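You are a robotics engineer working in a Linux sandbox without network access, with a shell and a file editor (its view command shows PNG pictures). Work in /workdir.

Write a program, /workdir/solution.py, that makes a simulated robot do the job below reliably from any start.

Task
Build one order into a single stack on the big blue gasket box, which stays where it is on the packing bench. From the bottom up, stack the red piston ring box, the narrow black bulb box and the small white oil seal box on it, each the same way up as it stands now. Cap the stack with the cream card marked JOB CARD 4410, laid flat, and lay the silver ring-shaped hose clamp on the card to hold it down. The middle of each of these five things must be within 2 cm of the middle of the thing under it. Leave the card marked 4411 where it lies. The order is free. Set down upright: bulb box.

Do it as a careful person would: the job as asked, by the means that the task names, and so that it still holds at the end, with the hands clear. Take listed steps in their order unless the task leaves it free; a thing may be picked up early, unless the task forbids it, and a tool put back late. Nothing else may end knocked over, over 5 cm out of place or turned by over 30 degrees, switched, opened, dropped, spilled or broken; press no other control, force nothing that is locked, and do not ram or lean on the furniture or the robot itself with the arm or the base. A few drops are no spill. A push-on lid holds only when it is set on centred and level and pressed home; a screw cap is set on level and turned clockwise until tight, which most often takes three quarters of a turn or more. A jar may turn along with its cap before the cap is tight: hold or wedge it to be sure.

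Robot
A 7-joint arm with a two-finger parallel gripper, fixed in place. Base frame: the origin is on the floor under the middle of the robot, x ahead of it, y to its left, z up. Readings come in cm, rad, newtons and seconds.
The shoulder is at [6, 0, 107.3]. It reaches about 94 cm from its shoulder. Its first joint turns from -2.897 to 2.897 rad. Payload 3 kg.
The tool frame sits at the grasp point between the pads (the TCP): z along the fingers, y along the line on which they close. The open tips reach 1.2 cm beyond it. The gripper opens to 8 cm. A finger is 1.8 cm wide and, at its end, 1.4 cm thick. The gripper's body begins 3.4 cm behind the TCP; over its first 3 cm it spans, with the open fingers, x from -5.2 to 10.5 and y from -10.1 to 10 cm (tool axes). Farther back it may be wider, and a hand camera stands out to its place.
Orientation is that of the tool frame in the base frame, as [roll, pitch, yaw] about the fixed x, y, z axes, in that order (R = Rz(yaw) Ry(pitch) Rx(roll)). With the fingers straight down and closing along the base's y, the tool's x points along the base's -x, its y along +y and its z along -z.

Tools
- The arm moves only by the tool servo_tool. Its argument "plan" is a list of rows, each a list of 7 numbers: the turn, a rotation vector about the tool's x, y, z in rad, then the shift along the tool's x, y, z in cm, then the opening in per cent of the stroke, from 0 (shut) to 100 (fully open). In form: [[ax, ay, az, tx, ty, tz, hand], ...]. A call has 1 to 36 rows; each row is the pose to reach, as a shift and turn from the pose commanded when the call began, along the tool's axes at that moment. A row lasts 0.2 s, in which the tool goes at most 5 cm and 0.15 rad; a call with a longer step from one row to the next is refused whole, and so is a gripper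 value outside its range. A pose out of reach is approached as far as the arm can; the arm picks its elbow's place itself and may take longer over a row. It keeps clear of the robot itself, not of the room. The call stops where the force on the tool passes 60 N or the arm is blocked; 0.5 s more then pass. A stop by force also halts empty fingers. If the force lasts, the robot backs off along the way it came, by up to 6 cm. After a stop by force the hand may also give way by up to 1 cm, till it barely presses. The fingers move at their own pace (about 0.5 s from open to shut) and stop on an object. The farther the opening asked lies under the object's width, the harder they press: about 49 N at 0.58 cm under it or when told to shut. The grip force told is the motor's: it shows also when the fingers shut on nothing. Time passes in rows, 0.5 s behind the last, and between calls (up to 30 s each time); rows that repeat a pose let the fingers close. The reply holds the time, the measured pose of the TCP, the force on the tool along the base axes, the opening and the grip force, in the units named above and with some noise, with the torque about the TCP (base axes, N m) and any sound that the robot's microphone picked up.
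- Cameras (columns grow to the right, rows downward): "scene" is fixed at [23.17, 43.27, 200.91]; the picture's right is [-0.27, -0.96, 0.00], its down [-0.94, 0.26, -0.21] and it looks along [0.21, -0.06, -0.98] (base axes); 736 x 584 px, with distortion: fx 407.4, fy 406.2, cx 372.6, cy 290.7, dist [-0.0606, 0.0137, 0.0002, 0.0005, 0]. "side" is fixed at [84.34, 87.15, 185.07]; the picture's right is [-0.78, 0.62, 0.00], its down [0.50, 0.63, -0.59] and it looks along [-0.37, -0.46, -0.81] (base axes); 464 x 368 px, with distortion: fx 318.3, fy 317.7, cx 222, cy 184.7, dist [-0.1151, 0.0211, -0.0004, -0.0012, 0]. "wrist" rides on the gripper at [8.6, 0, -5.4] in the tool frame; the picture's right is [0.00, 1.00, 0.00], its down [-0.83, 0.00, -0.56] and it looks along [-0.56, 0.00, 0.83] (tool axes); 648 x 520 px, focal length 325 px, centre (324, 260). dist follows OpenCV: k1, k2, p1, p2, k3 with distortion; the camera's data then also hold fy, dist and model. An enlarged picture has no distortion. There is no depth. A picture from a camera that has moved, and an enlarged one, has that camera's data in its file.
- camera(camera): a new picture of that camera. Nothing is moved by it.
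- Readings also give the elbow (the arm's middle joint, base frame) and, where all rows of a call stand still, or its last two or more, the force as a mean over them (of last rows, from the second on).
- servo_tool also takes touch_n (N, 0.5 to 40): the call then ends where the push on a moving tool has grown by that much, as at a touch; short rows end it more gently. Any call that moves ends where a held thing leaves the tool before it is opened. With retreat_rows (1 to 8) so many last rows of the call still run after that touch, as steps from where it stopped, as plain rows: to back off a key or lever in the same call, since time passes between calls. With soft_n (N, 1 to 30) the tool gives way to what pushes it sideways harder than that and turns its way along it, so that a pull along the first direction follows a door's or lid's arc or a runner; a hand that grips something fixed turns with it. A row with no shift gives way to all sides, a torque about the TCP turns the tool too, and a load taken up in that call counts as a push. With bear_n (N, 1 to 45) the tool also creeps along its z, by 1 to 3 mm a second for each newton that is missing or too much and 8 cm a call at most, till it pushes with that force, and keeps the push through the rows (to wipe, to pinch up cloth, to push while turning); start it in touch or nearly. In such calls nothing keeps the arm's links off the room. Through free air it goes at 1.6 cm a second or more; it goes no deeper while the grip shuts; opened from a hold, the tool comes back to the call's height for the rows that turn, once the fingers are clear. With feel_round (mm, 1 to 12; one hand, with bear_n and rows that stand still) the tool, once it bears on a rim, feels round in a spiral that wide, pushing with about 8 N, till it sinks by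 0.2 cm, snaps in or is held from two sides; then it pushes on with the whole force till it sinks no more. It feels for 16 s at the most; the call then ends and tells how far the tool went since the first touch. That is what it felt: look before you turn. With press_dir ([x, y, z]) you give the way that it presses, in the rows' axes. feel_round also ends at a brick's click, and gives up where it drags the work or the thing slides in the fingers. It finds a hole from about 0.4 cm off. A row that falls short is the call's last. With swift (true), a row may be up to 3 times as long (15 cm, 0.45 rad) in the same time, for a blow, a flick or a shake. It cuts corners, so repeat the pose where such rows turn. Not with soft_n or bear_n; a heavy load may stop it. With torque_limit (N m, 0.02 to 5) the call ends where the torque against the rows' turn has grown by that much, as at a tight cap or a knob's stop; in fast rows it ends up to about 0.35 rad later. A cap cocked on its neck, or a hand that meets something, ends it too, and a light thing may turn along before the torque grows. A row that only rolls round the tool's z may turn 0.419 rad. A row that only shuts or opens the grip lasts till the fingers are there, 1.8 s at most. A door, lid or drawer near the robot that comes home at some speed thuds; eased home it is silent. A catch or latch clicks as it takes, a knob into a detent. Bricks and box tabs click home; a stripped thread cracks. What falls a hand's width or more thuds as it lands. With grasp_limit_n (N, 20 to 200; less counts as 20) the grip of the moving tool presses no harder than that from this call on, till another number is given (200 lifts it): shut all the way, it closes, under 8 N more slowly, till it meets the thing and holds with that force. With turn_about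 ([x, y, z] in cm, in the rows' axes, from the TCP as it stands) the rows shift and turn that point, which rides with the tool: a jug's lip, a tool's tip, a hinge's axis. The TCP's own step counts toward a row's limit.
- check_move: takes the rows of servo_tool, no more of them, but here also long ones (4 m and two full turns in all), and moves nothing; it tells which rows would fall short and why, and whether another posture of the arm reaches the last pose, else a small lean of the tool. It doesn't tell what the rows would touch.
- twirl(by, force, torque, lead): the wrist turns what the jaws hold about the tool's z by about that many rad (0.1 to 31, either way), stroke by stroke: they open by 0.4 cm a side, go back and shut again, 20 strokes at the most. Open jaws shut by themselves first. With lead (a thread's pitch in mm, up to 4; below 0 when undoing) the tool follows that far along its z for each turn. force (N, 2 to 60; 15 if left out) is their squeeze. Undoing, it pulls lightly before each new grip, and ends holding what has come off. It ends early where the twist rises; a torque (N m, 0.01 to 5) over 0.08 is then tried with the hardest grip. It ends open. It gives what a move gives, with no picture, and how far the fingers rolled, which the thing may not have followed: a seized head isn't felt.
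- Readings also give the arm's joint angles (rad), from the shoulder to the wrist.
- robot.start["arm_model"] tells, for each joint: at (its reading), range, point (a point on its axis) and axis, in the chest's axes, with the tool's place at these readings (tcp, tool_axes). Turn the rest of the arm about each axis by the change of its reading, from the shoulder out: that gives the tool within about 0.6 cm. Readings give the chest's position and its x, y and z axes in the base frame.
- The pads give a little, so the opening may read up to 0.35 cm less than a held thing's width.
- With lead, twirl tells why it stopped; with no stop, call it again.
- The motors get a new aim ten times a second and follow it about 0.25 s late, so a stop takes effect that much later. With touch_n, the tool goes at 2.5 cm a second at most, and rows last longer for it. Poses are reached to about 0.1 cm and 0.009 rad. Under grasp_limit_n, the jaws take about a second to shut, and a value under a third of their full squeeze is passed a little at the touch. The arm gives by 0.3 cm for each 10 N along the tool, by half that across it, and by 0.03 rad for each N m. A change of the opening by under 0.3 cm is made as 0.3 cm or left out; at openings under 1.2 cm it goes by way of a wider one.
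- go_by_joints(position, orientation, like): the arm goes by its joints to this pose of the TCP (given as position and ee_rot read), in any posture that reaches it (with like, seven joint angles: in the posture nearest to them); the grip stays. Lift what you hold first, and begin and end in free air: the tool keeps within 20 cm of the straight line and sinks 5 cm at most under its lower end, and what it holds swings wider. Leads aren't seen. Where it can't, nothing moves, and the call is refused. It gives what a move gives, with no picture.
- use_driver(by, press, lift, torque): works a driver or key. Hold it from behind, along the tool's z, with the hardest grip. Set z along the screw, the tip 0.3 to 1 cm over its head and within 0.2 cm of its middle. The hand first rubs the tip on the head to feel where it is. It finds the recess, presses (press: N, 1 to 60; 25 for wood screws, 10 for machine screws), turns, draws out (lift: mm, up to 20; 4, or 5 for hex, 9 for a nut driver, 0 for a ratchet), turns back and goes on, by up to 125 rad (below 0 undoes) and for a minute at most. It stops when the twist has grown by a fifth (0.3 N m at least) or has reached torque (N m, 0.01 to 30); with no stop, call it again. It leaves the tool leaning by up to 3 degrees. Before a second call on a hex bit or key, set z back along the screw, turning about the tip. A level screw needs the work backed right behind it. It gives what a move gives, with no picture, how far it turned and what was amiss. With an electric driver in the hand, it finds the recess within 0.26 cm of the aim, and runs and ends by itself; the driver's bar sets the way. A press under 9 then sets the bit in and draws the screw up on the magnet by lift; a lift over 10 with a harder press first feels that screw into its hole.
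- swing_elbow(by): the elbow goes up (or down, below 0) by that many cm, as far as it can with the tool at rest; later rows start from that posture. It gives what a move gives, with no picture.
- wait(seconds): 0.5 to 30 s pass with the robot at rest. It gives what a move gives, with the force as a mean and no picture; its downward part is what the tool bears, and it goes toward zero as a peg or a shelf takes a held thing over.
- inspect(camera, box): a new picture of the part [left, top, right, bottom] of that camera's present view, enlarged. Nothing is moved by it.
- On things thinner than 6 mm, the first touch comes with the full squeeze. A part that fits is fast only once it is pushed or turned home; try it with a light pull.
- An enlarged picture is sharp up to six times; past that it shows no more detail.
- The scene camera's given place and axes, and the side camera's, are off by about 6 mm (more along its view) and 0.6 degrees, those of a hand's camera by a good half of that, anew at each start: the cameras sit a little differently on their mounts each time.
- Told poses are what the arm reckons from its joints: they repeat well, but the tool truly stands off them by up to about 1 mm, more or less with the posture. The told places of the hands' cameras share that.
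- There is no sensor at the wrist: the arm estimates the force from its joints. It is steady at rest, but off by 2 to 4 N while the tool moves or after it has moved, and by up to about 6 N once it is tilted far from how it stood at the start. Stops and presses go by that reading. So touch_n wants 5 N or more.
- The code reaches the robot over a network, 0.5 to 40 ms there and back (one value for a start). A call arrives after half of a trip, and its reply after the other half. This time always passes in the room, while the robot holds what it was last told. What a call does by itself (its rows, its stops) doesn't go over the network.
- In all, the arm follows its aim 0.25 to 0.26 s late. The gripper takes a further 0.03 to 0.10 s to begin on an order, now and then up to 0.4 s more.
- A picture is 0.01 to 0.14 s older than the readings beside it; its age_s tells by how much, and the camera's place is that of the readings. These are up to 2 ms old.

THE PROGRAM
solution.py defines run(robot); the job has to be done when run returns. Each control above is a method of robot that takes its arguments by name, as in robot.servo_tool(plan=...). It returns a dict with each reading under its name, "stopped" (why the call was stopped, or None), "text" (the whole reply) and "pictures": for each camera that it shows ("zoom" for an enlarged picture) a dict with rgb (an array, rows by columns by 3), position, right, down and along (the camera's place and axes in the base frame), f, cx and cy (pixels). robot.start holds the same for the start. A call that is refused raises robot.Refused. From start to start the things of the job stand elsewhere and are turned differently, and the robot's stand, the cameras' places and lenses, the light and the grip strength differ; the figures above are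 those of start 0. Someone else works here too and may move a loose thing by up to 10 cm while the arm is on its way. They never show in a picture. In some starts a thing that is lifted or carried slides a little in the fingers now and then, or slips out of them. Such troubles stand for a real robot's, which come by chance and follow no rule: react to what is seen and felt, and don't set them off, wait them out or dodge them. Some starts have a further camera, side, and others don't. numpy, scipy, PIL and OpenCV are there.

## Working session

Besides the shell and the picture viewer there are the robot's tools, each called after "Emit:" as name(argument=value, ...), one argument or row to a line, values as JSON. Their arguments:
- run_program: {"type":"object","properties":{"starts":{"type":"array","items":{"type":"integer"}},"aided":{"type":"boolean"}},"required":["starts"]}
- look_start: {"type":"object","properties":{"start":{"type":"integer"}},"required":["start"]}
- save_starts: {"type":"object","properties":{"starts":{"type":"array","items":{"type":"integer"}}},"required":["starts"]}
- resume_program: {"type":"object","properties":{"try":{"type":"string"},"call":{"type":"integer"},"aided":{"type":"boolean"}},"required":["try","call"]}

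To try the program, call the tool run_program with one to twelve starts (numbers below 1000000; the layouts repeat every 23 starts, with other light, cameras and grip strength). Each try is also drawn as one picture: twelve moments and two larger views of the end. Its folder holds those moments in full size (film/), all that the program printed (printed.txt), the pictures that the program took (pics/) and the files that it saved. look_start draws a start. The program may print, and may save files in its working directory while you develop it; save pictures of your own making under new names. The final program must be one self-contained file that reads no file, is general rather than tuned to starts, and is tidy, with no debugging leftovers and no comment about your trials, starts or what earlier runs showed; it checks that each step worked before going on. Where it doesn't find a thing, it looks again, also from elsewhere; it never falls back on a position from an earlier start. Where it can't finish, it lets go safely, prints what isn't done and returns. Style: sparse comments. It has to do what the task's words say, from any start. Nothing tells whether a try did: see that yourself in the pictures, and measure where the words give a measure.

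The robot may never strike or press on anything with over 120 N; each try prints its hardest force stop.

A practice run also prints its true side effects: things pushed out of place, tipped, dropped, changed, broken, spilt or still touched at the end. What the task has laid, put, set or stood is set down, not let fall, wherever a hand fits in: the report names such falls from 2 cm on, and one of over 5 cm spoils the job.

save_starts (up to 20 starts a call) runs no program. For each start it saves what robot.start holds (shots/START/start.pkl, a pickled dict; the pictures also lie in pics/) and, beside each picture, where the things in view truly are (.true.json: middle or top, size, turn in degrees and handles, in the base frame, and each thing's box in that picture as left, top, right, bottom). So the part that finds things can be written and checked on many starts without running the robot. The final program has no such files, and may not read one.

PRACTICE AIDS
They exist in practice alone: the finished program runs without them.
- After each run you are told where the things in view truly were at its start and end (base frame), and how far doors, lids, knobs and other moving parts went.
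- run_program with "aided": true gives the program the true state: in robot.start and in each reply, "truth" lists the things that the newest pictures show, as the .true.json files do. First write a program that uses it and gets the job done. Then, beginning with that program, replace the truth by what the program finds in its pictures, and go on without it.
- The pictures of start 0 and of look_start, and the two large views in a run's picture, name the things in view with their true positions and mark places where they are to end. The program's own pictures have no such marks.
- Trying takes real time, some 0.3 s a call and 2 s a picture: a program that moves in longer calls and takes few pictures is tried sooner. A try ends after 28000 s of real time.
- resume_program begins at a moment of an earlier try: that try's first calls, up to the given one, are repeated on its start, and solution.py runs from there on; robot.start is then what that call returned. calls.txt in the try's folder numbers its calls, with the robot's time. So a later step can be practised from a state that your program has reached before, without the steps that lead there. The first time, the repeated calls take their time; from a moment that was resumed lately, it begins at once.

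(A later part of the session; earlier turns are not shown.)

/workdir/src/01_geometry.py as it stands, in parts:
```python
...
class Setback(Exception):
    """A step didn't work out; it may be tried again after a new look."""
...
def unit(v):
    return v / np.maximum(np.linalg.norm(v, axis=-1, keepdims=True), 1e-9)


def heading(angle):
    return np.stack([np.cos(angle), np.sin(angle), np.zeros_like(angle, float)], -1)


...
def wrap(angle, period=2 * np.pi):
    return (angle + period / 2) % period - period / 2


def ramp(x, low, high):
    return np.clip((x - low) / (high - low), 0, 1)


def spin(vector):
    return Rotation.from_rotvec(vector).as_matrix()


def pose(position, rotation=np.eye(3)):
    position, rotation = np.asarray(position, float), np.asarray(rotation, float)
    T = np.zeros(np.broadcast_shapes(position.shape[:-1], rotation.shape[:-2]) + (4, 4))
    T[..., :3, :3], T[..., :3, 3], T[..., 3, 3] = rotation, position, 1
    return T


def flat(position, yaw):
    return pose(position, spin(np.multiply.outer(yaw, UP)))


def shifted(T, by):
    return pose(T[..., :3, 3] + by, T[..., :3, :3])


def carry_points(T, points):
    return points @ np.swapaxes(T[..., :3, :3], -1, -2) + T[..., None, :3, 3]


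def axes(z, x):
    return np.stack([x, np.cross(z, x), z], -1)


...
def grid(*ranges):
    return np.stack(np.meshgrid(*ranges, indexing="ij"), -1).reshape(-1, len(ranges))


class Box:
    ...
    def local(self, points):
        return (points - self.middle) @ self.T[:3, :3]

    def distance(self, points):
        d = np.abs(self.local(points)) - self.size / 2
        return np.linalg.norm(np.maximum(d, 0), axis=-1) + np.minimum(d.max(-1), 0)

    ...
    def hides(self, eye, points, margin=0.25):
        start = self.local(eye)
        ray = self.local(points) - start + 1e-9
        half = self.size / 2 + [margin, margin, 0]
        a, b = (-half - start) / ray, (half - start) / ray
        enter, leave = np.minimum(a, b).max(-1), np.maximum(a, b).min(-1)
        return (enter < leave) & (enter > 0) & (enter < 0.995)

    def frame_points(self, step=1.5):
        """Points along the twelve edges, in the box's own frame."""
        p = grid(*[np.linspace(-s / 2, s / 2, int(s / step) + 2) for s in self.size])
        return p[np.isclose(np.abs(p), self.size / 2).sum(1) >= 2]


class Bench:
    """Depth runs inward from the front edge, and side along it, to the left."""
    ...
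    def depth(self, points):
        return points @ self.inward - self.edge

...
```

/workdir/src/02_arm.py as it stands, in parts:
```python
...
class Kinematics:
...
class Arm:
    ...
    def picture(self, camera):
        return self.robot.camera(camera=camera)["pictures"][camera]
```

View /workdir/v/a.png

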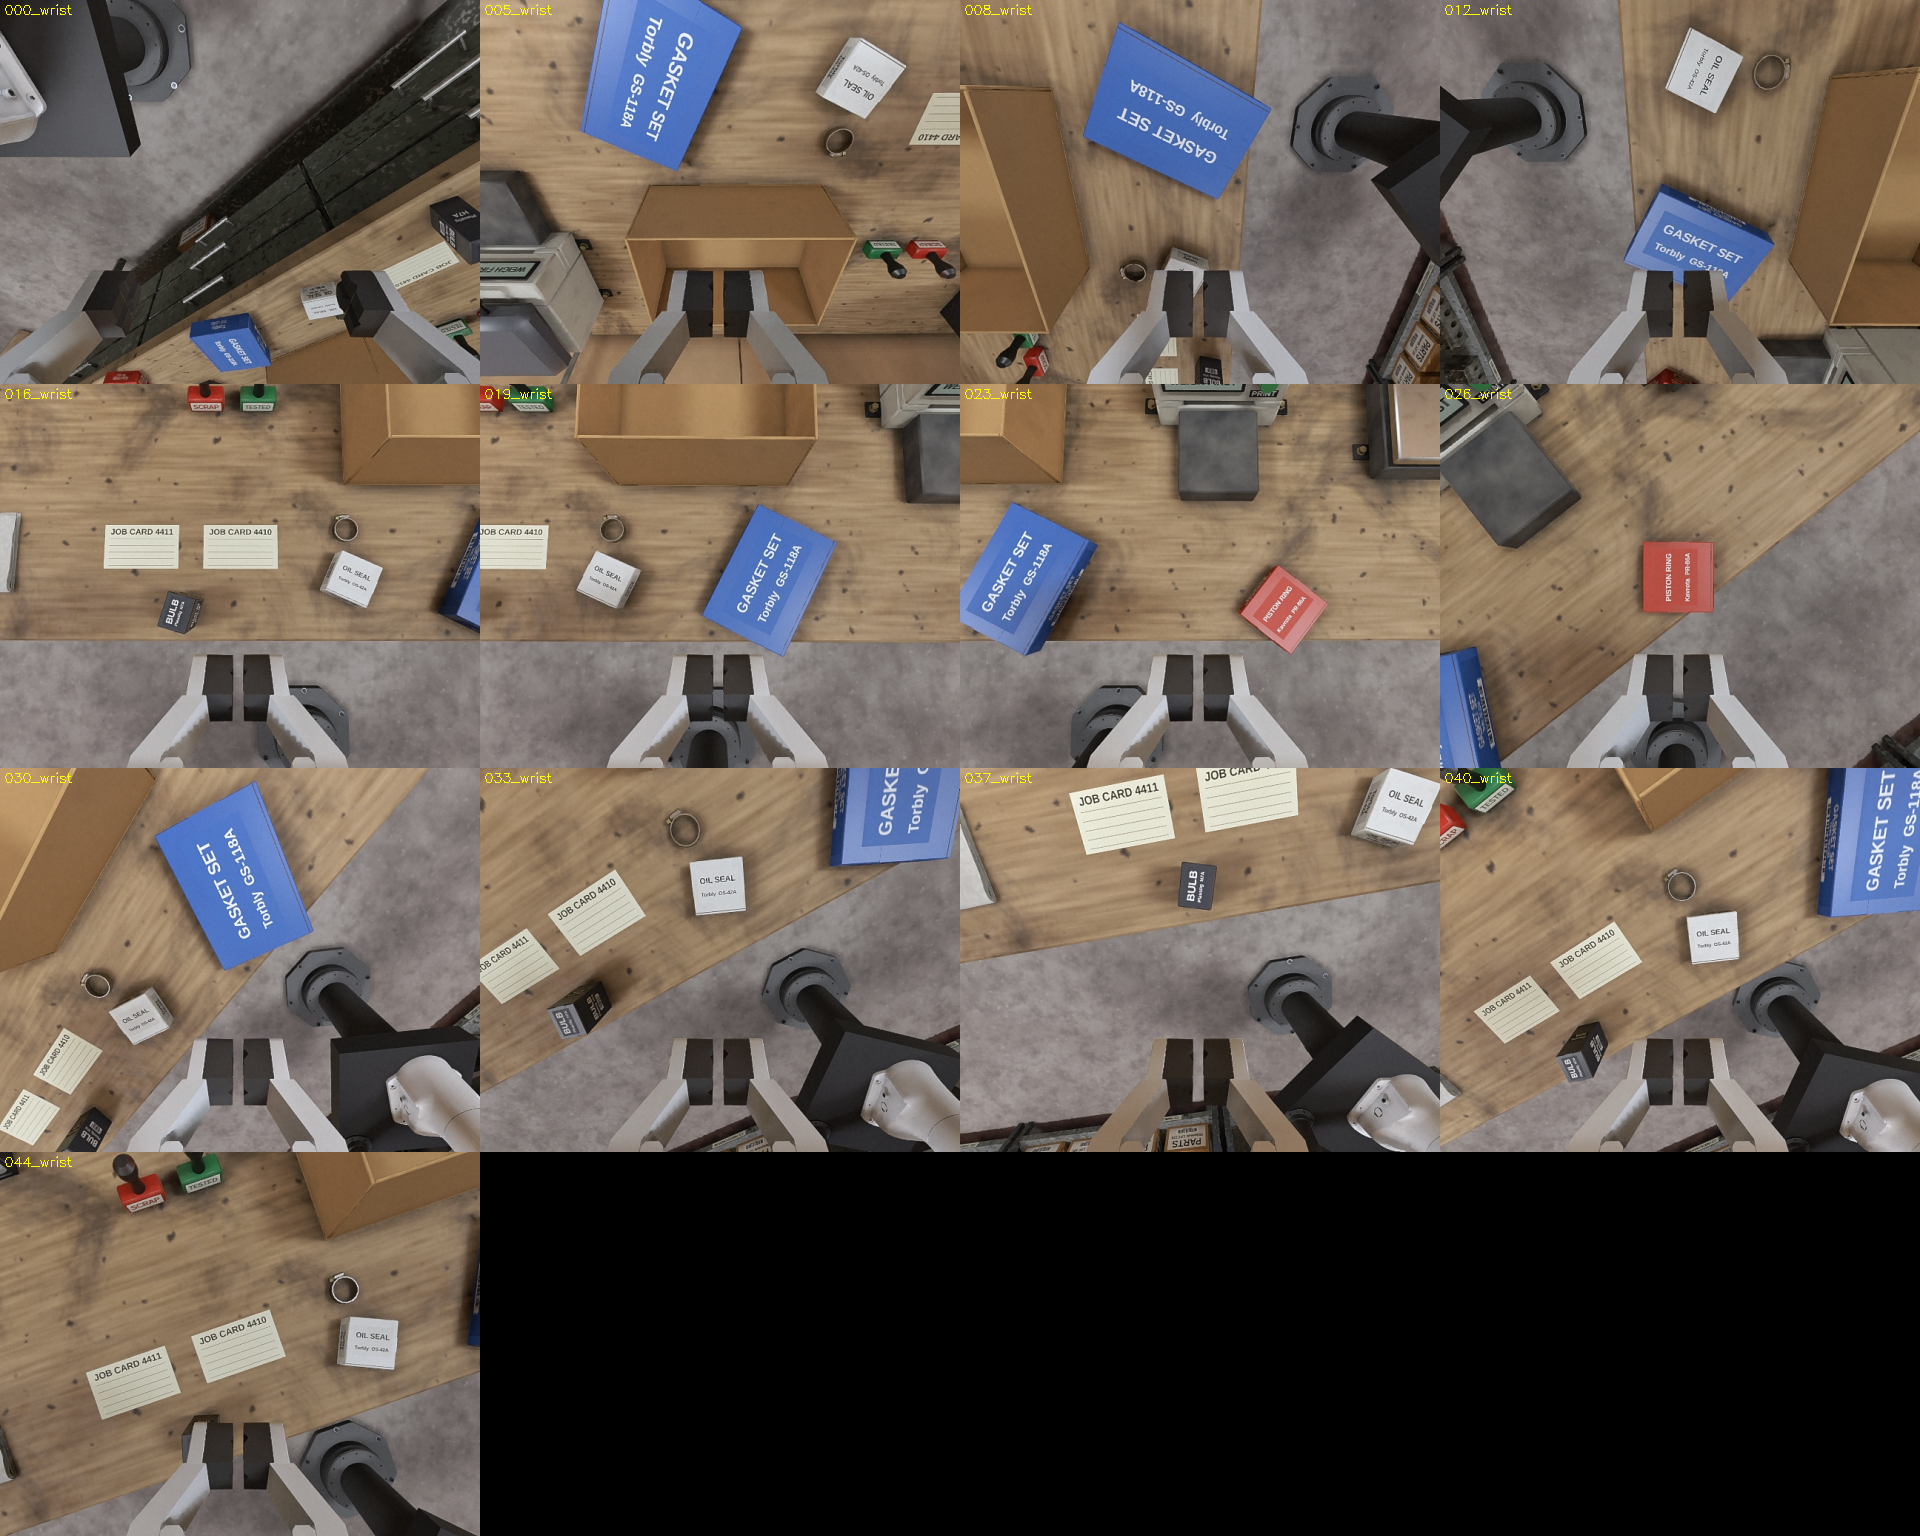

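View /workdir/start0/pics/000_scene.png

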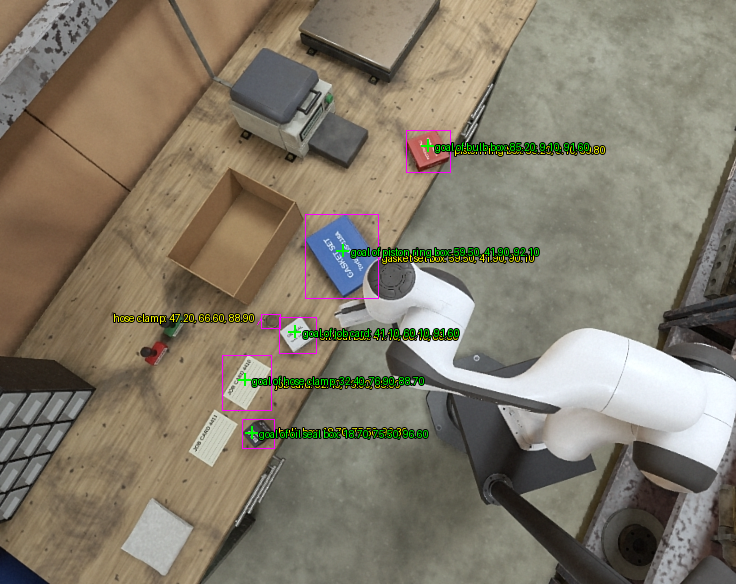

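```bash
cd /workdir && cat > src/03_camera.py <<'EOF'
# ---------------------------------------------------------------- pictures

CAMERA = np.array([8.6, 0.0, -5.4])     # the hand camera's place in the tool frame


class View:
    """A picture in log RGB; what the fingers cover is NaN."""

    def __init__(self, picture, tool=None, width=0.0):
        self.told = pose(picture["position"], np.transpose([picture[k] for k in ("right", "down", "along")]))
        self.T = self.told
        self.focal = np.array([picture["f"], picture.get("fy", picture["f"])])
        self.centre = np.array([picture["cx"], picture["cy"]]) - 0.5
        self.radial = picture.get("dist", (0, 0))[:2]
        self.image = np.log(picture["rgb"].astype(np.float32) + 12)
        if tool is not None:
            y = width / 2
            for side in (-1, 1):
                tip = grid((-1.1, 1.1), (y - 0.2, y + 1.7), (-0.8, 1.4))
                root = grid((-1.5, 1.5), (y + 0.3, y + 3.3), (-3.6,))
                self.cover(carry_points(tool, np.r_[tip, root] * [1, side, 1]))
            self.cover(carry_points(tool, grid((-2.3, 2.3), (-10, 10), (-3.3,))))

    eye = property(lambda self: self.T[:3, 3])

    def cover(self, points):
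        hull = cv2.convexHull(np.clip(self.project(points), -4000, 4000).astype(np.int32))
        cv2.fillConvexPoly(self.image, hull, (np.nan,) * 3)

    def project(self, points):
        p = (points - self.eye) @ self.T[:3, :3]
        xy = p[..., :2] / np.maximum(p[..., 2:], 0.01)
        r2 = np.minimum((xy ** 2).sum(-1, keepdims=True), 3)
        return xy * (1 + self.radial[0] * r2 + self.radial[1] * r2 ** 2) * self.focal + self.centre

    def pixels(self, where, image=None):
        image = self.image if image is None else image
        count = where.size // 2
        rows = np.resize(np.clip(where, -9, 9999).astype(np.float32), (count // 1024 + 1, 1024, 2))
        values = cv2.remap(image, rows, None, cv2.INTER_LINEAR, borderValue=(np.nan,) * 4)
        return values.reshape(-1, *image.shape[2:])[:count].reshape(where.shape[:-1] + image.shape[2:])

    def at(self, points, image=None):
        return self.pixels(self.project(points), image)


def mean(values, axis=None, default=0.0):
    """The mean of what isn't NaN."""
    count = np.isfinite(values).sum(axis)
    return np.where(count > 0, np.nansum(values, axis) / np.maximum(count, 1), default)


def peak(values):
    """Where each row has its maximum, to a fraction of a step."""
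    k = np.clip(values.argmax(-1), 1, values.shape[-1] - 2)[..., None]
    a, b, c = (np.take_along_axis(values, k + d, -1)[..., 0] for d in (-1, 0, 1))
    return k[..., 0] + np.clip((c - a) / np.maximum(4 * b - 2 * a - 2 * c, 1e-9), -1, 1)


def warmth(colour):
    return colour[..., 0] - colour[..., 2]


def rough_bench(view, shoulder, z):
    """The front edge is the line where wood begins, going outward from the robot."""
    image = cv2.blur(warmth(view.image), (5, 5))
    depths, sides, best = np.arange(20.0, 85), np.arange(-100.0, 100, 2), (-np.inf, None)
    for facing in np.radians(np.arange(-180, 180, 1.5)):
        bench = Bench(facing, shoulder @ heading(facing), z)
        values = view.at(bench.at(depths[:, None], sides + bench.side(shoulder)), image)
        steps = np.nansum(np.clip(values[4:] - values[:-4], -0.25, 0.25), 1)
        steps = np.convolve(steps, np.ones(3), "same")
        if steps.max() > best[0]:
            best = steps.max(), Bench(facing, bench.edge + depths[0] + 2 + peak(steps), z)
    return best[1]


def matches(views, bench, reach):
    """Spots of the bench's grain seen in two views: the views' numbers, and the rays in their axes."""
    cell, half = 0.15, 12
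    far = half + int(reach / cell)
    sides = [bench.side(view.eye) for view in views]
    origin = np.array([2.0, min(sides) - 25])
    spots = bench.at(np.arange(origin[0], 42, cell)[:, None], np.arange(origin[1], max(sides) + 25, cell))
    maps = [view.at(spots).mean(-1) for view in views]
    usable = [cv2.erode(np.isfinite(m).astype(np.uint8), np.ones((2 * far + 1,) * 2), borderValue=0) for m in maps]
    maps = [np.nan_to_num(m, nan=mean(m)) for m in maps]
    maps = [cv2.GaussianBlur(m, (0, 0), 0.9) - cv2.GaussianBlur(m, (0, 0), 6) for m in maps]
    found = []
    for i, j in itertools.combinations(range(len(views)), 2):
        corners = cv2.goodFeaturesToTrack(np.tanh(maps[i] * 15), 250, 0.01, 12, mask=usable[i] & usable[j], blockSize=9)
        for c, r in ([] if corners is None else corners[:, 0].astype(int)):
            fit = cv2.matchTemplate(maps[j][r - far:r + far + 1, c - far:c + far + 1],
                                    maps[i][r - half:r + half + 1, c - half:c + half + 1], cv2.TM_CCOEFF_NORMED)
            dr, dc = np.unravel_index(fit.argmax(), fit.shape)
            if fit.max() > 0.75 and 0 < min(dr, dc) and max(dr, dc) < len(fit) - 1:
                shift = np.array([peak(fit[:, dc]), peak(fit[dr])]) - (far - half)
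                a, b = spots[r, c], bench.at(*(origin + cell * ([r, c] + shift)))
                found.append((i, j, (a - views[i].eye) @ views[i].T[:3, :3], (b - views[j].eye) @ views[j].T[:3, :3]))
    return [np.array(column) for column in zip(*found)]


def calibrate(views, bench):
    """Finds how the hand camera sits on its mount, and the bench's height; returns the mount."""
    told, x = np.array([view.told for view in views]), np.r_[np.zeros(6), bench.z]

    def misses(x):
        cameras, hits = told @ pose(x[:3], spin(x[3:6])), []
        for T, ray in ((cameras[first], rays), (cameras[second], other_rays)):
            ray = (T[:, :3, :3] @ ray[..., None])[..., 0]
            hits.append(T[:, :2, 3] + ray[:, :2] * ((x[6] - T[:, 2, 3]) / ray[:, 2])[:, None])
        return hits[0] - hits[1]

    for reach, scales in ((3.5, (1.0, 0.3, 0.1)), (0.6, (0.1, 0.04))):
        found = matches(views, bench, reach)
        if not found:
            raise Setback("the bench's top isn't seen")
        first, second, rays, other_rays = found
        for scale in scales:
            x = least_squares(lambda x: np.r_[misses(x).ravel(), x[:3] * 0.05, x[3:6]], x,
                              loss="cauchy", f_scale=scale, x_scale=[1, 1, 1, .02, .02, .02, 1]).x
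        mount, bench.z = pose(x[:3], spin(x[3:6])), x[6]
        for view in views:
            view.T = view.told @ mount
    if (np.linalg.norm(misses(x), axis=1) < 0.1).sum() < 60:
        raise Setback("the views of the bench don't agree")
    calibrate.info = (len(first), (np.linalg.norm(misses(x), axis=1) < 0.1).sum(), x)
    return mount
EOF
cat > dev/load.py <<'EOF'
import glob,pickle,time,json,sys,os
for f in sorted(glob.glob('/workdir/src/0[1-4]*.py')): exec(compile(open(f).read(),f,'exec'))
np.set_printoptions(precision=2,suppress=True,linewidth=170)
lay=pickle.load(open('/workdir/dev/lay.pkl','rb'))
NAMES={'piston ring box':RED,'gasket set box':BLUE,'bulb box':BULB,'oil seal box':SEAL,'job card':CARD,'hose clamp':CLAMP,'shipping box':CARTON}
def truth_boxes(tr):
    out={}
    for t in tr:
        n=NAMES.get(t['name'])
        if n==CARD and n in out: n=OTHER_CARD
        if n and 'size' in t: out[n]=Box(flat(t['centre'],np.radians(t['yaw'])),t['size'])
    return out
def start_pic(d,cam):
    p=json.load(open(f'{d}/pics/000_{cam}.json')); p['rgb']=cv2.imread(f'{d}/pics/000_{cam}.png')[...,::-1]; return p
EOF
cat > dev/t7.py <<'EOF'
exec(open('/workdir/dev/load.py').read())
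for s in range(40):
    st=pickle.load(open(f'shots/{s}/start.pkl','rb'))
    t=time.time(); k=Kinematics(st); b=rough_bench(View(st['pictures']['scene']),k.shoulder,88.)
    tr=json.load(open(f'shots/{s}/pics/000_scene.true.json')); tr=tr['things'] if isinstance(tr,dict) else tr
    B=truth_boxes(tr)
    c=B.get(CARD)
    print(s,round(np.degrees(b.facing),1),c and (round(np.degrees(wrap(c.yaw+np.pi/2-b.facing,np.pi)),1),round(b.depth(c.middle),1)),round(time.time()-t,2),end=' | ' if s%2==0 else '\n')
EOF
python dev/t7.py | sed 's/np.float64//g'
cat > dev/t8.py <<'EOF'
exec(open('/workdir/dev/load.py').read())
for d in sorted(glob.glob('runs/00[78]*')):
    vs,tr=pickle.load(open(d+'/views.pkl','rb')); B=truth_boxes(tr)
    b=rough_bench(View(start_pic(d,'scene')),np.array([6,0,107.3]),88.)
    V=[View(p,T,w) for tag,p,T,w in vs]; t=time.time()
    m=calibrate(V[:6],b); i=calibrate.info
    print(d[-7:],i[0],i[1],i[2][:3],np.degrees(i[2][3:6]),round(b.z,2),round(B[BLUE].foot,2),round(time.time()-t,1))
    pickle.dump((m,b.facing,b.edge,b.z),open(d+'/cal.pkl','wb'))
EOF
python dev/t8.py
```

```text
0 45.0 ((0.0), (17.6)) 0.12 | 1 42.0 ((0.0), (17.5)) 0.1
2 48.0 ((0.0), (17.1)) 0.11 | 3 43.5 ((-0.5), (17.1)) 0.11
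4 42.0 ((0.0), (16.0)) 0.11 | 5 48.0 ((0.0), (17.2)) 0.1
6 48.0 ((0.0), (15.7)) 0.1 | 7 42.0 ((0.0), (15.8)) 0.1
8 39.0 ((0.0), (17.0)) 0.1 | 9 49.5 ((-0.5), (16.5)) 0.1
10 45.0 ((-1.0), (17.0)) 0.11 | 11 40.5 ((0.5), (17.4)) 0.11
12 49.5 ((-0.5), (16.5)) 0.11 | 13 48.0 ((-1.0), (16.8)) 0.11
14 51.0 ((1.0), (16.6)) 0.11 | 15 46.5 ((0.5), (15.9)) 0.11
16 46.5 ((0.5), (17.2)) 0.11 | 17 6.0 ((1.0), (14.6)) 0.11
18 45.0 ((0.0), (17.6)) 0.11 | 19 45.0 ((0.0), (15.9)) 0.11
20 42.0 ((1.0), (15.2)) 0.11 | 21 40.5 ((1.5), (15.1)) 0.11
22 49.5 ((-0.5), (17.7)) 0.11 | 23 45.0 ((0.0), (17.6)) 0.11
24 42.0 ((0.0), (16.6)) 0.11 | 25 48.0 ((0.0), (16.7)) 0.11
26 43.5 ((-0.5), (15.4)) 0.11 | 27 42.0 ((0.0), (16.1)) 0.11
28 48.0 ((0.0), (15.7)) 0.11 | 29 48.0 ((0.0), (15.8)) 0.11
30 42.0 ((0.0), (16.7)) 0.1 | 31 39.0 ((0.0), (17.0)) 0.11
32 49.5 ((-0.5), (16.3)) 0.11 | 33 43.5 ((0.5), (16.7)) 0.11
34 40.5 ((0.5), (15.5)) 0.11 | 35 49.5 ((-0.5), (17.8)) 0.11
36 48.0 ((-1.0), (16.5)) 0.11 | 37 51.0 ((1.0), (15.8)) 0.11
38 46.5 ((0.5), (16.0)) 0.11 | 39 46.5 ((0.5), (14.2)) 0.11
start14 1051 779 [ 0.62 -0.26 -0.2 ] [-0.05  0.   -0.12] 87.44 87.45 1.0
start46 1151 792 [ 0.15 -0.06  0.74] [ 0.07  0.21 -0.1 ] 88.3 88.35 0.9
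start47 665 475 [ 0.12 -0.31  0.43] [ 0.23 -0.14  0.14] 87.27 87.25 0.8
start48 1305 930 [ 0.47  0.09 -0.45] [-0.14  0.14 -0.31] 88.68 88.65 1.0
start49 1359 1071 [ 0.12 -0.06  0.15] [0.12 0.43 0.13] 88.39 88.25 1.0
start50 1198 852 [-0.02  0.1   0.18] [-0.07 -0.16 -0.12] 88.66 88.65 0.9
start51 1326 793 [-0.17 -0.24 -0.08] [ 0.27 -0.14  0.28] 87.26 87.25 1.0
start52 805 547 [-0.02 -0.24  0.47] [-0.17  0.08  0.16] 87.73 87.65 0.7
start53 1084 720 [-0.09 -0.22 -1.42] [-0.16  0.16 -0.15] 87.43 87.45 0.8
start54 1072 751 [ 0.29 -0.33  0.05] [-0.12  0.19  0.  ] 87.15 87.05 0.8
start55 1115 764 [ 0.04 -0.13  1.03] [-0.16  0.02 -0.24] 88.95 88.95 1.0
start56 1201 709 [ 0.32  0.16 -0.58] [-0.41 -0.51  0.32] 87.41 87.45 1.0
start57 748 517 [-0.09  0.37 -0.27] [-0.01 -0.19 -0.03] 87.8 87.75 0.8
```

```bash
cd /workdir && cat >> dev/load.py <<'EOF'
def dataset(pat='runs/00[789]*'):
    for d in sorted(glob.glob(pat)):
        vs,tr=pickle.load(open(d+'/views.pkl','rb')); B=truth_boxes(tr)
        m,f,e,z=pickle.load(open(d+'/cal.pkl','rb')); V=[]
        for tag,p,T,w in vs:
            v=View(p,T,w); v.T=v.told@m; v.tag=tag; v.rgb=p['rgb']; V.append(v)
        yield d,V,B,Bench(f,e,z)
EOF
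cat > dev/t9.py <<'EOF'
exec(open('/workdir/dev/load.py').read())
import collections
S=collections.defaultdict(list)
for d,V,B,b in dataset():
    g=grid(np.arange(3,26,1.),np.arange(-70,70,1.)); P=b.at(g[:,0],g[:,1])
    W=[np.nanmedian(v.at(P),0) for v in V]
    print(d[-7:],np.exp(np.median(W,0))-12,'ptp lum',np.ptp(np.mean(W,1)).round(2),'ptp warm',np.ptp(warmth(np.array(W))).round(2))
    for v,w in zip(V,W):
        f=np.nanmedian(v.at(b.at(-g[:,0]/3,g[:,1])),0)-w
        if np.isfinite(f).all(): S['floor'].append(f)
        for n,x in B.items():
            if n in(CLAMP,CARTON): continue
            t=grid(np.linspace(-.42,.42,9),np.linspace(-.42,.42,9),[.5])*x.size
            c=v.at(carry_points(x.T,t))
            if np.isfinite(c).all(): S[n].append(np.median(c,0)-w)
            e=x.local(v.eye)
            for k in (0,1):
                if abs(e[k])>x.size[k]/2+8 and x.size[2]>1:
                    r=[np.linspace(-.4,.4,7)]*3; r[k]=[np.sign(e[k])*.5]
                    c=v.at(carry_points(x.T,grid(*r)*x.size))
                    if np.isfinite(c).all(): S[n+' side'].append(np.median(c,0)-w)
for n,c in sorted(S.items()):
    c=np.array(c); q=lambda x:np.percentile(x,[0,10,50,90,100])
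    print(f'{n:22}',len(c),'R-G',q(c[:,0]-c[:,1]),'B-G',q(c[:,2]-c[:,1]),'G',q(c[:,1]))
EOF
python -W ignore dev/t9.py
```

```text
start14 [142.69 113.85  85.01] ptp lum 0.12 ptp warm 0.11
start46 [146.07 126.19 101.93] ptp lum 0.2 ptp warm 0.22
start47 [159.25 130.2  102.92] ptp lum 0.16 ptp warm 0.3
start48 [159.71 128.57 104.18] ptp lum 0.11 ptp warm 0.17
start49 [178.56 141.96 108.42] ptp lum 0.15 ptp warm 0.18
start50 [157.08 122.96 106.11] ptp lum 0.15 ptp warm 0.12
start51 [152.52 132.71  96.23] ptp lum 0.18 ptp warm 0.18
start52 [160.9  134.94 104.83] ptp lum 0.18 ptp warm 0.23
start53 [145.14 133.12  96.83] ptp lum 0.13 ptp warm 0.13
start54 [154.98 126.45 106.92] ptp lum 0.14 ptp warm 0.19
start55 [152.07 135.94 105.96] ptp lum 0.18 ptp warm 0.18
start56 [169.85 150.46 112.27] ptp lum 0.22 ptp warm 0.29
start57 [177.16 148.17 140.32] ptp lum 0.27 ptp warm 0.27
bulb box               76 R-G [-0.18 -0.16 -0.13 -0.08  0.02] B-G [0.04 0.17 0.27 0.31 0.34] G [-0.81 -0.59 -0.46 -0.08  0.09]
bulb box side          74 R-G [-0.16 -0.08 -0.01  0.06  0.13] B-G [-0.1  -0.01  0.11  0.21  0.29] G [-1.37 -1.17 -0.94 -0.74 -0.64]
floor                  143 R-G [-0.18 -0.14 -0.1  -0.04  0.02] B-G [-0.02  0.06  0.14  0.2   0.25] G [-0.32 -0.18 -0.06  0.04  0.12]
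gasket box             42 R-G [-0.59 -0.53 -0.46 -0.37 -0.26] B-G [0.32 0.49 0.58 0.65 0.7 ] G [-0.26 -0.14 -0.03  0.02  0.12]
gasket box side        45 R-G [-0.58 -0.49 -0.38 -0.25 -0.13] B-G [0.35 0.38 0.57 0.69 0.77] G [-1.06 -0.94 -0.75 -0.61 -0.37]
job card 4410          67 R-G [-0.16 -0.15 -0.13 -0.09 -0.07] B-G [0.03 0.07 0.14 0.18 0.19] G [0.28 0.39 0.45 0.5  0.61]
job card 4411          5 R-G [-0.15 -0.15 -0.15 -0.14 -0.14] B-G [0.11 0.12 0.13 0.17 0.17] G [0.43 0.44 0.47 0.47 0.47]
oil seal box           98 R-G [-0.2  -0.16 -0.14 -0.11 -0.04] B-G [0.04 0.14 0.2  0.27 0.29] G [0.23 0.39 0.47 0.5  0.57]
oil seal box side      90 R-G [-0.17 -0.12 -0.08 -0.02  0.07] B-G [-0.04  0.04  0.12  0.17  0.19] G [-0.69 -0.38 -0.11  0.16  0.24]
piston ring box        33 R-G [0.24 0.33 0.54 0.77 0.82] B-G [-0.23 -0.08  0.09  0.19  0.24] G [-0.78 -0.53 -0.32 -0.08  0.01]
piston ring box side   23 R-G [0.18 0.45 0.62 0.76 0.92] B-G [-0.46 -0.25  0.02  0.12  0.16] G [-1.37 -1.2  -0.93 -0.73 -0.34]
```

```bash
cd /workdir && cat > dev/t10.py <<'EOF'
exec(open('/workdir/dev/load.py').read())
rows=[]
for d,V,B,b in dataset():
    if CLAMP not in B: continue
    x=B[CLAMP]; g=np.arange(-4,4,.05); row=[]
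    P=carry_points(x.T,grid(g,g,[.6])).reshape(len(g),len(g),3)
    for v in V:
        c=v.at(P)
        if np.isfinite(c).all() and (v.tag in('survey','hose clamp','oil seal box')): row.append(np.clip(np.exp(c)-12,0,255).astype(np.uint8)[...,::-1])
    rows.append(np.hstack((row+[np.zeros((160,160,3),np.uint8)]*4)[:4]))
rows=rows[:12]
cv2.imwrite('v/a.png',np.hstack([np.vstack(rows[:6]),np.vstack(rows[6:])]))
EOF
python dev/t10.py
```

```text
(no output)
```

View /workdir/v/a.png

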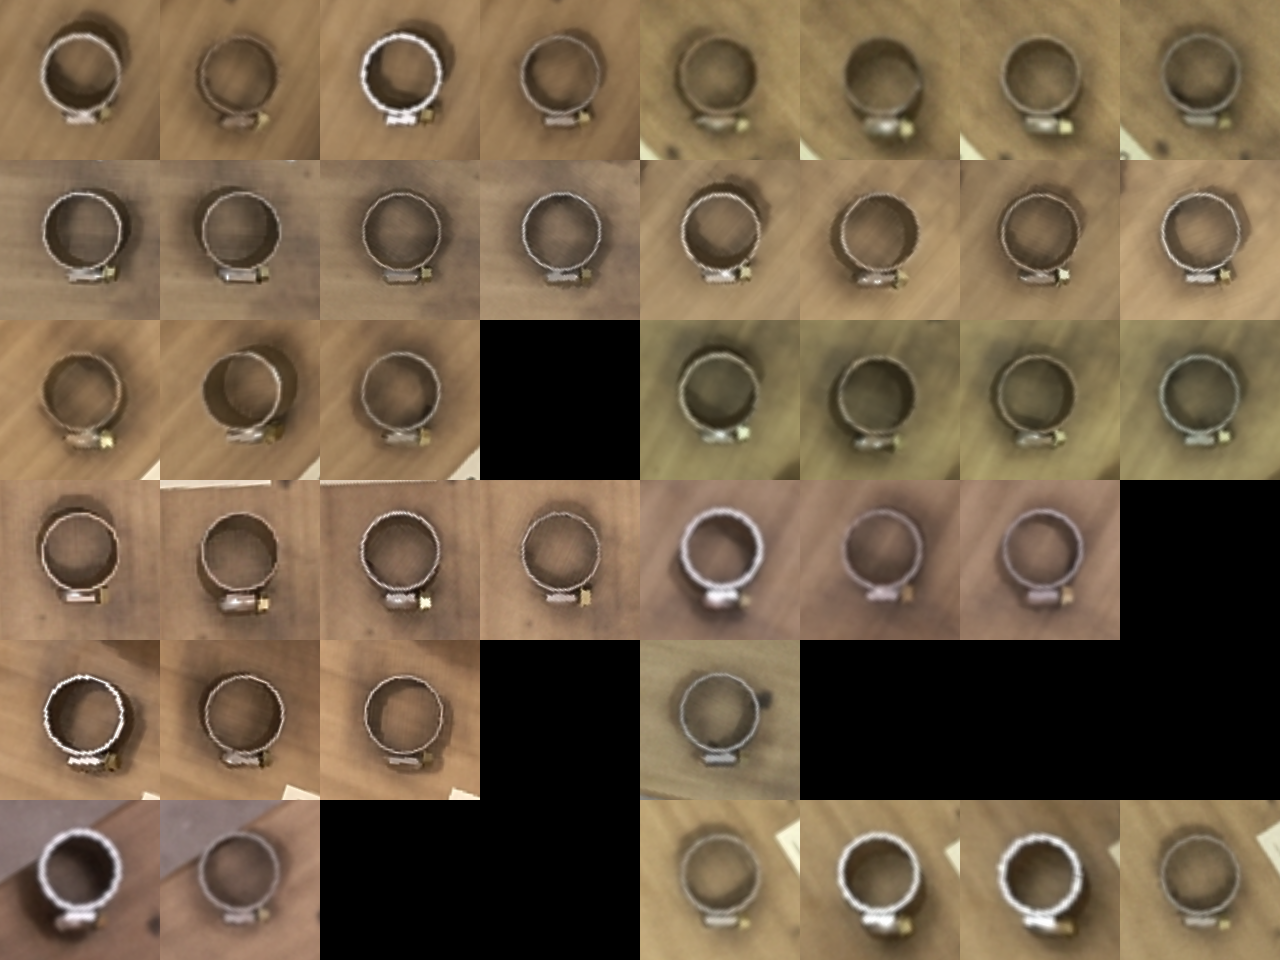

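```bash
cd /workdir && cat > src/04_finders.py <<'EOF'
# ---------------------------------------------------------------- finding things

PALE = (SEAL, CARD, OTHER_CARD)
EDGES = [(k, (k + 1) % 3, (k + 2) % 3, a, b) for k in range(3) for a in (-1, 1) for b in (-1, 1)]


def likeness(name, colour):
    """From 0 to 1: how well log colours, relative to the wood's, suit that thing."""
    red, green, blue = np.moveaxis(colour, -1, 0)
    if name == BLUE:
        return ramp(blue - red, 0.35, 0.85)
    if name == RED:
        return ramp(red - green, 0.05, 0.4)
    if name == BULB:
        return (ramp(1.3 * (blue - red) - 0.8 * green, 0.2, 0.7) * ramp(blue - red, 0.8, 0.55)
                * ramp(red - green, 0.3, 0.15))
    return ramp(np.minimum(green, red + 0.15), 0.08, 0.33) * ramp(red - green, 0.15, 0.03)


def outline(view, poses, size, top_only, count):
    """Points on boxes' edges, their pixels, outward normals, and the edges' lengths where they bound it."""
    half, local = np.asarray(size) / 2, np.zeros((12, count, 3))
    eye = np.einsum("nji,nj->ni", poses[:, :3, :3], view.eye - poses[:, :3, 3])
    bounds = np.zeros((len(poses), 12), bool)
    for e, (k, i, j, a, b) in enumerate(EDGES):
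        local[e][:, k], local[e][:, i], local[e][:, j] = np.linspace(-0.85, 0.85, count), a, b
        bounds[:, e] = local[e][:, 2].min() == 1 if top_only else (a * eye[:, i] > half[i]) != (b * eye[:, j] > half[j])
    used = bounds.any(0)
    local = local[used]
    points = carry_points(poses, local.reshape(-1, 3) * half).reshape(len(poses), -1, count, 3)
    pixels = view.project(points)
    along = pixels[:, :, -1:] - pixels[:, :, :1]
    normal = unit(along[..., ::-1] * [1, -1])
    centre = view.project(poses[:, :3, 3] + poses[:, :3, 2] * half[2] * top_only)
    normal *= np.sign(((pixels[:, :, :1] - centre[:, None, None]) * normal).sum(-1, keepdims=True))
    scale = view.focal[0] / np.linalg.norm(points - view.eye, axis=-1, keepdims=True)
    return local, points, pixels, normal * scale, bounds[:, used] * np.linalg.norm(along[:, :, 0], axis=-1)


def contrast(view, image, poses, size, top_only, reach, others=(), count=4):
    """How much more alike the inside of each pose's outline is than the outside, and the share in view."""
    _, points, pixels, normal, length = outline(view, poses, size, top_only, count)
    step = view.pixels(pixels - reach * normal, image) - view.pixels(pixels + reach * normal, image)
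    for box in others:
        step[box.hides(view.eye, points + 0.05 * UP)] = np.nan
    weight = length * np.isfinite(step).mean(-1)
    edges, total = mean(step, -1), weight.sum(-1) + 1e-9
    average = (edges * weight).sum(-1) / total
    worst = np.where(weight > 0.1 * length.sum(-1, keepdims=True), edges, 1).min(-1)
    return 0.6 * average + 0.4 * np.minimum(worst, average), total / (length.sum(-1) + 1e-9)


def snap(view, box, top_only, window, others):
    """Where the box's edges really are: points in its frame, pixels, normals and weights."""
    local, points, pixels, normal, length = (x if k == 0 else x[0] for k, x in enumerate(
        outline(view, box.T[None], box.size, top_only, 12)))
    offsets = np.linspace(-window - 0.2, window + 0.2, int(window / 0.025) + 9)
    profile = view.pixels(pixels[:, :, None] + offsets[:, None] * normal[:, :, None])
    for other in others:
        profile[other.hides(view.eye, points + 0.05 * UP)] = np.nan
    seen = np.isfinite(profile).all((-1, -2)) & (length[:, None] > 3)
    profile = np.where(seen[..., None, None], profile, np.nan)
    profile -= 0.6 * profile.mean(-1, keepdims=True) * (not top_only)
    change = unit(mean(profile[:, :, :3] - profile[:, :, -3:], (1, 2)))
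    level = np.einsum("ektc,ec->ekt", np.nan_to_num(profile), change)
    step = (level[..., :-4] - level[..., 4:]) * (1 - 0.4 * (offsets[2:-2] / offsets[-1]) ** 2)
    where = offsets[2] + peak(step) * (offsets[1] - offsets[0])
    target = pixels + where[..., None] * normal
    weight = ramp(step.max(-1), 0.02, 0.12) * np.sqrt(length[:, None] / length.max())
    normal = np.broadcast_to(normal / (normal ** 2).sum(-1, keepdims=True), target.shape)
    return local[seen], target[seen], normal[seen], weight[seen]


def refine(views, box, top_only, others=()):
    """Fits place, turn and size of a standing box to its edges in the views."""
    def shaped(x):
        size = box.size * (1 + x[3:])
        return Box(flat([*(box.middle[:2] + x[:2]), box.foot + size[2] / 2], box.yaw + x[2]), size)

    def misses(x):
        fit = shaped(x)
        return np.concatenate([x * [0.02, 0.02, 0.05, 1.5, 1.5, 3]] + [
            ((view.project(carry_points(fit.T, local * fit.size / 2)) - target) * normal).sum(-1) * weight
            for view, (local, target, normal, weight) in zip(views, found)])

    x = np.zeros(6)
    for window in (0.45, 0.3, 0.2):
        found = [snap(view, shaped(x), top_only, window, others) for view in views]
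        x = least_squares(misses, x, loss="cauchy", f_scale=window / 3, x_scale=[1, 1, .2, .1, .1, .1]).x
    return shaped(x)


def search_box(view, name, size, spots, others=(), count=1):
    """The likeliest boxes (score, box) of that kind and size that stand on any of these spots."""
    image, top_only = likeness(name, view.image - view.wood).astype(np.float32), name in PALE
    inner = grid((-0.3, 0, 0.3), (-0.3, 0, 0.3), (0,)) * min(size[:2]) + [0, 0, size[2]]
    spots = spots[mean(view.at(spots + inner[4], cv2.dilate(np.nan_to_num(image), np.ones((9, 9))))[:, None], 1) > 0.25]
    fill = mean(view.at(spots[:, None] + inner, image), 1)
    spots = spots[fill > 0.25] + UP * size[2] / 2
    if len(spots) > 1200:
        spots = spots[np.linspace(0, len(spots) - 1, 1200).astype(int)]
    if not len(spots):
        return []
    period = np.pi / 2 if abs(size[0] / size[1] - 1) < 0.08 else np.pi
    turn = 1.6 / max(size[:2])
    yaws = np.linspace(0, period, int(period / min(turn, 0.2)) + 1, endpoint=False)
    poses = flat(spots[:, None], yaws[None]).reshape(-1, 4, 4)

    def rate(poses, reach, others=(), count=4):
        score, share = contrast(view, image, poses, size, top_only, reach, others, count)
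        return score * ramp(share, 0.25, 0.75)

    scores, found = rate(poses, 0.7), []
    for _ in range(count + 1):
        best = poses[scores.argmax()]
        scores[np.linalg.norm(poses[:, :2, 3] - best[:2, 3], axis=1) < 0.6 * min(size[:2])] = -9
        for step, reach in ((0.4, 0.5), (0.15, 0.3)):
            moves = grid(*[np.arange(-2, 3) * step] * 3)
            near = best @ flat(moves * [1, 1, 0], moves[:, 2] * turn)
            rates = rate(near, reach, others, 6) + 0.3 * rate(near, reach / 2, others, 6)
            best = near[rates.argmax()]
        found.append((rates.max() / 1.3, Box(best, size)))
    return sorted(found, key=lambda item: -item[0])[:count]


def rim(view, centres, radius, sign, angles):
    """How far a ring of that radius stands out, light (sign 1) or dark, round each centre."""
    levels = view.at(centres[:, None, None] + heading(angles)[:, None] * (radius + np.array([[-0.33], [0], [0.33]])),
                     np.ascontiguousarray(view.image[..., 2]))
    ridge = sign * (levels[..., 1] - (levels[..., 0] + levels[..., 2]) / 2)
    return np.tanh(ridge / 0.12)


def search_ring(view, spots, others=()):
    """The likeliest hose clamp (score, box) on these spots; the box's x points to the screw."""
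    size = np.array(SIZES[CLAMP])
    radius, spots = size[0] / 2 - 0.05, spots + UP * size[2]
    spots = spots[np.isfinite(view.at(spots)[:, 0])]
    for box in others:
        if box.top > spots[:, 2].min(initial=np.inf) - size[2] + 0.3:
            spots = spots[~box.hides(view.eye, spots, 1.0) & (box.distance(spots) > 1.2)]
    if not len(spots):
        return []
    angles = np.linspace(0, 2 * np.pi, 36, endpoint=False)
    spots = spots[np.argsort(-np.nansum(rim(view, spots, radius, 1, angles[::3]), 1))[:60]]
    spots = (spots[:, None] + grid(*[np.arange(-0.2, 0.21, 0.067)] * 2, (0,))).reshape(-1, 3)
    ridges = rim(view, spots, radius, 1, angles)
    scores = mean(ridges, 1) * ramp(np.isfinite(ridges).mean(1), 0.4, 0.8)
    centre = spots[scores.argmax()]
    band = view.at(centre + heading(angles)[:, None] * (radius + np.array([[0.4], [0.55], [1.0], [1.15]])))[..., 2]
    bulge = np.tanh(np.nan_to_num(band @ [1, 1, -1, -1]) * 2)
    bulge = sum(np.roll(bulge, k) for k in range(-2, 3))
    return [(scores.max(), Box(flat(centre - UP * size[2] / 2, angles[bulge.argmax()]), size))]
EOF
cat > dev/t11.py <<'EOF'
exec(open('/workdir/dev/load.py').read())
import collections
S=collections.defaultdict(list); F=collections.defaultdict(list); TT=collections.defaultdict(list)
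names=sys.argv[1:] 
for d,V,B,b in dataset():
    if CARD in B and OTHER_CARD not in B: B[OTHER_CARD]=Box(shifted(B[CARD].T,b.left*17),B[CARD].size)
    s0=b.side(np.array([6,0,0.]))
    for v in V:
        g=grid(np.arange(3,26,1.),np.arange(-70,70,1.)); v.wood=np.nanmedian(v.at(b.at(g[:,0],g[:,1])),0)
    for n in (BLUE,RED,BULB,SEAL,CARD,CLAMP):
        if n not in B or (names and not any(k in n for k in names)): continue
        x=B[n]; step=.25 if n==CLAMP else .7
        g=grid(np.arange(0,33,step),np.arange(-80,70,step)+s0); spots=b.at(g[:,0],g[:,1])
        others=[o for m,o in B.items() if m not in(n,CARTON)]
        for k,v in enumerate(V):
            t=time.time()
            f=search_ring(v,spots,others) if n==CLAMP else search_box(v,n,SIZES[n],spots,others,2 if n==CARD else 1)
            TT[n].append(time.time()-t)
            inview=np.isfinite(v.at(carry_points(x.T,x.frame_points()))[:,0]).mean()
            hit=False
            for sc,y in f:
                c=x.middle-(.4*x.T[:3,0] if n==CLAMP else 0)
                e=np.linalg.norm((y.middle-c)[:2])
                if n==CARD and np.linalg.norm(y.middle-B[OTHER_CARD].middle)<2: continue
                if e<1.5:
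                    hit=True
                    if n!=CLAMP: y=refine([v],y,n in PALE,others)
                    e=np.linalg.norm((y.middle-c)[:2]); a=np.degrees(abs(wrap(y.yaw-x.yaw,2*np.pi if n==CLAMP else np.pi/2 if n in(RED,SEAL) else np.pi)))
                    if inview>.8: S[n].append((sc,e,a,*(y.size/SIZES[n])))
                    if inview>.8 and(e>.3 or a>(25 if n==CLAMP else 3) or sc<.4): print(d[-7:],k,v.tag,n,'sc %.2f e %.2f a %.1f'%(sc,e,a),y.size,'in %.2f'%inview)
                else:
                    F[n].append(sc)
                    if sc>.35: print(d[-7:],k,v.tag,n,'FALSE %.2f'%sc,b.depth(y.middle).round(),(b.side(y.middle)-b.side(B[CARD].middle)).round(),'e %.1f in %.2f'%(e,inview))
            if not hit and inview>.9: print(d[-7:],k,v.tag,n,'MISSED')
for n,s in S.items():
    s=np.array(s); q=lambda x:np.percentile(x,[0,10,50,90,100])
    print(n,len(s),'score',q(s[:,0]),'err',q(s[:,1]),'ang',q(s[:,2]),'size',np.median(s[:,3:],0),np.std(s[:,3:],0),'false',q(F[n]+[0]),'t %.2f'%np.mean(TT[n]))
EOF
time python -W ignore dev/t11.py | tail -70
```

```text
Traceback (most recent call last):
  File "/workdir/dev/t11.py", line 17, in <module>
    f=search_ring(v,spots,others) if n==CLAMP else search_box(v,n,SIZES[n],spots,others,2 if n==CARD else 1)
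                                                   ~~~~~~~~~~^^^^^^^^^^^^^^^^^^^^^^^^^^^^^^^^^^^^^^^^^^^^^^^
  File "/workdir/src/04_finders.py", line 107, in search_box
    poses = flat(spots[:, None], yaws[None]).reshape(-1, 4, 4)
            ~~~~^^^^^^^^^^^^^^^^^^^^^^^^^^^^
  File "/workdir/src/01_geometry.py", line 65, in flat
    return pose(position, spin(np.multiply.outer(yaw, UP)))
                          ~~~~^^^^^^^^^^^^^^^^^^^^^^^^^^^^
  File "/workdir/src/01_geometry.py", line 54, in spin
    return Rotation.from_rotvec(vector).as_matrix()
           ~~~~~~~~~~~~~~~~~~~~^^^^^^^^
  File "scipy/spatial/transform/_rotation.pyx", line 1280, in scipy.spatial.transform._rotation.Rotation.from_rotvec
ValueError: Expected `rot_vec` to have shape (3,) or (N, 3), got (1, 40, 3)

real	0m0.620s
user	0m0.585s
sys	0m0.109s
```

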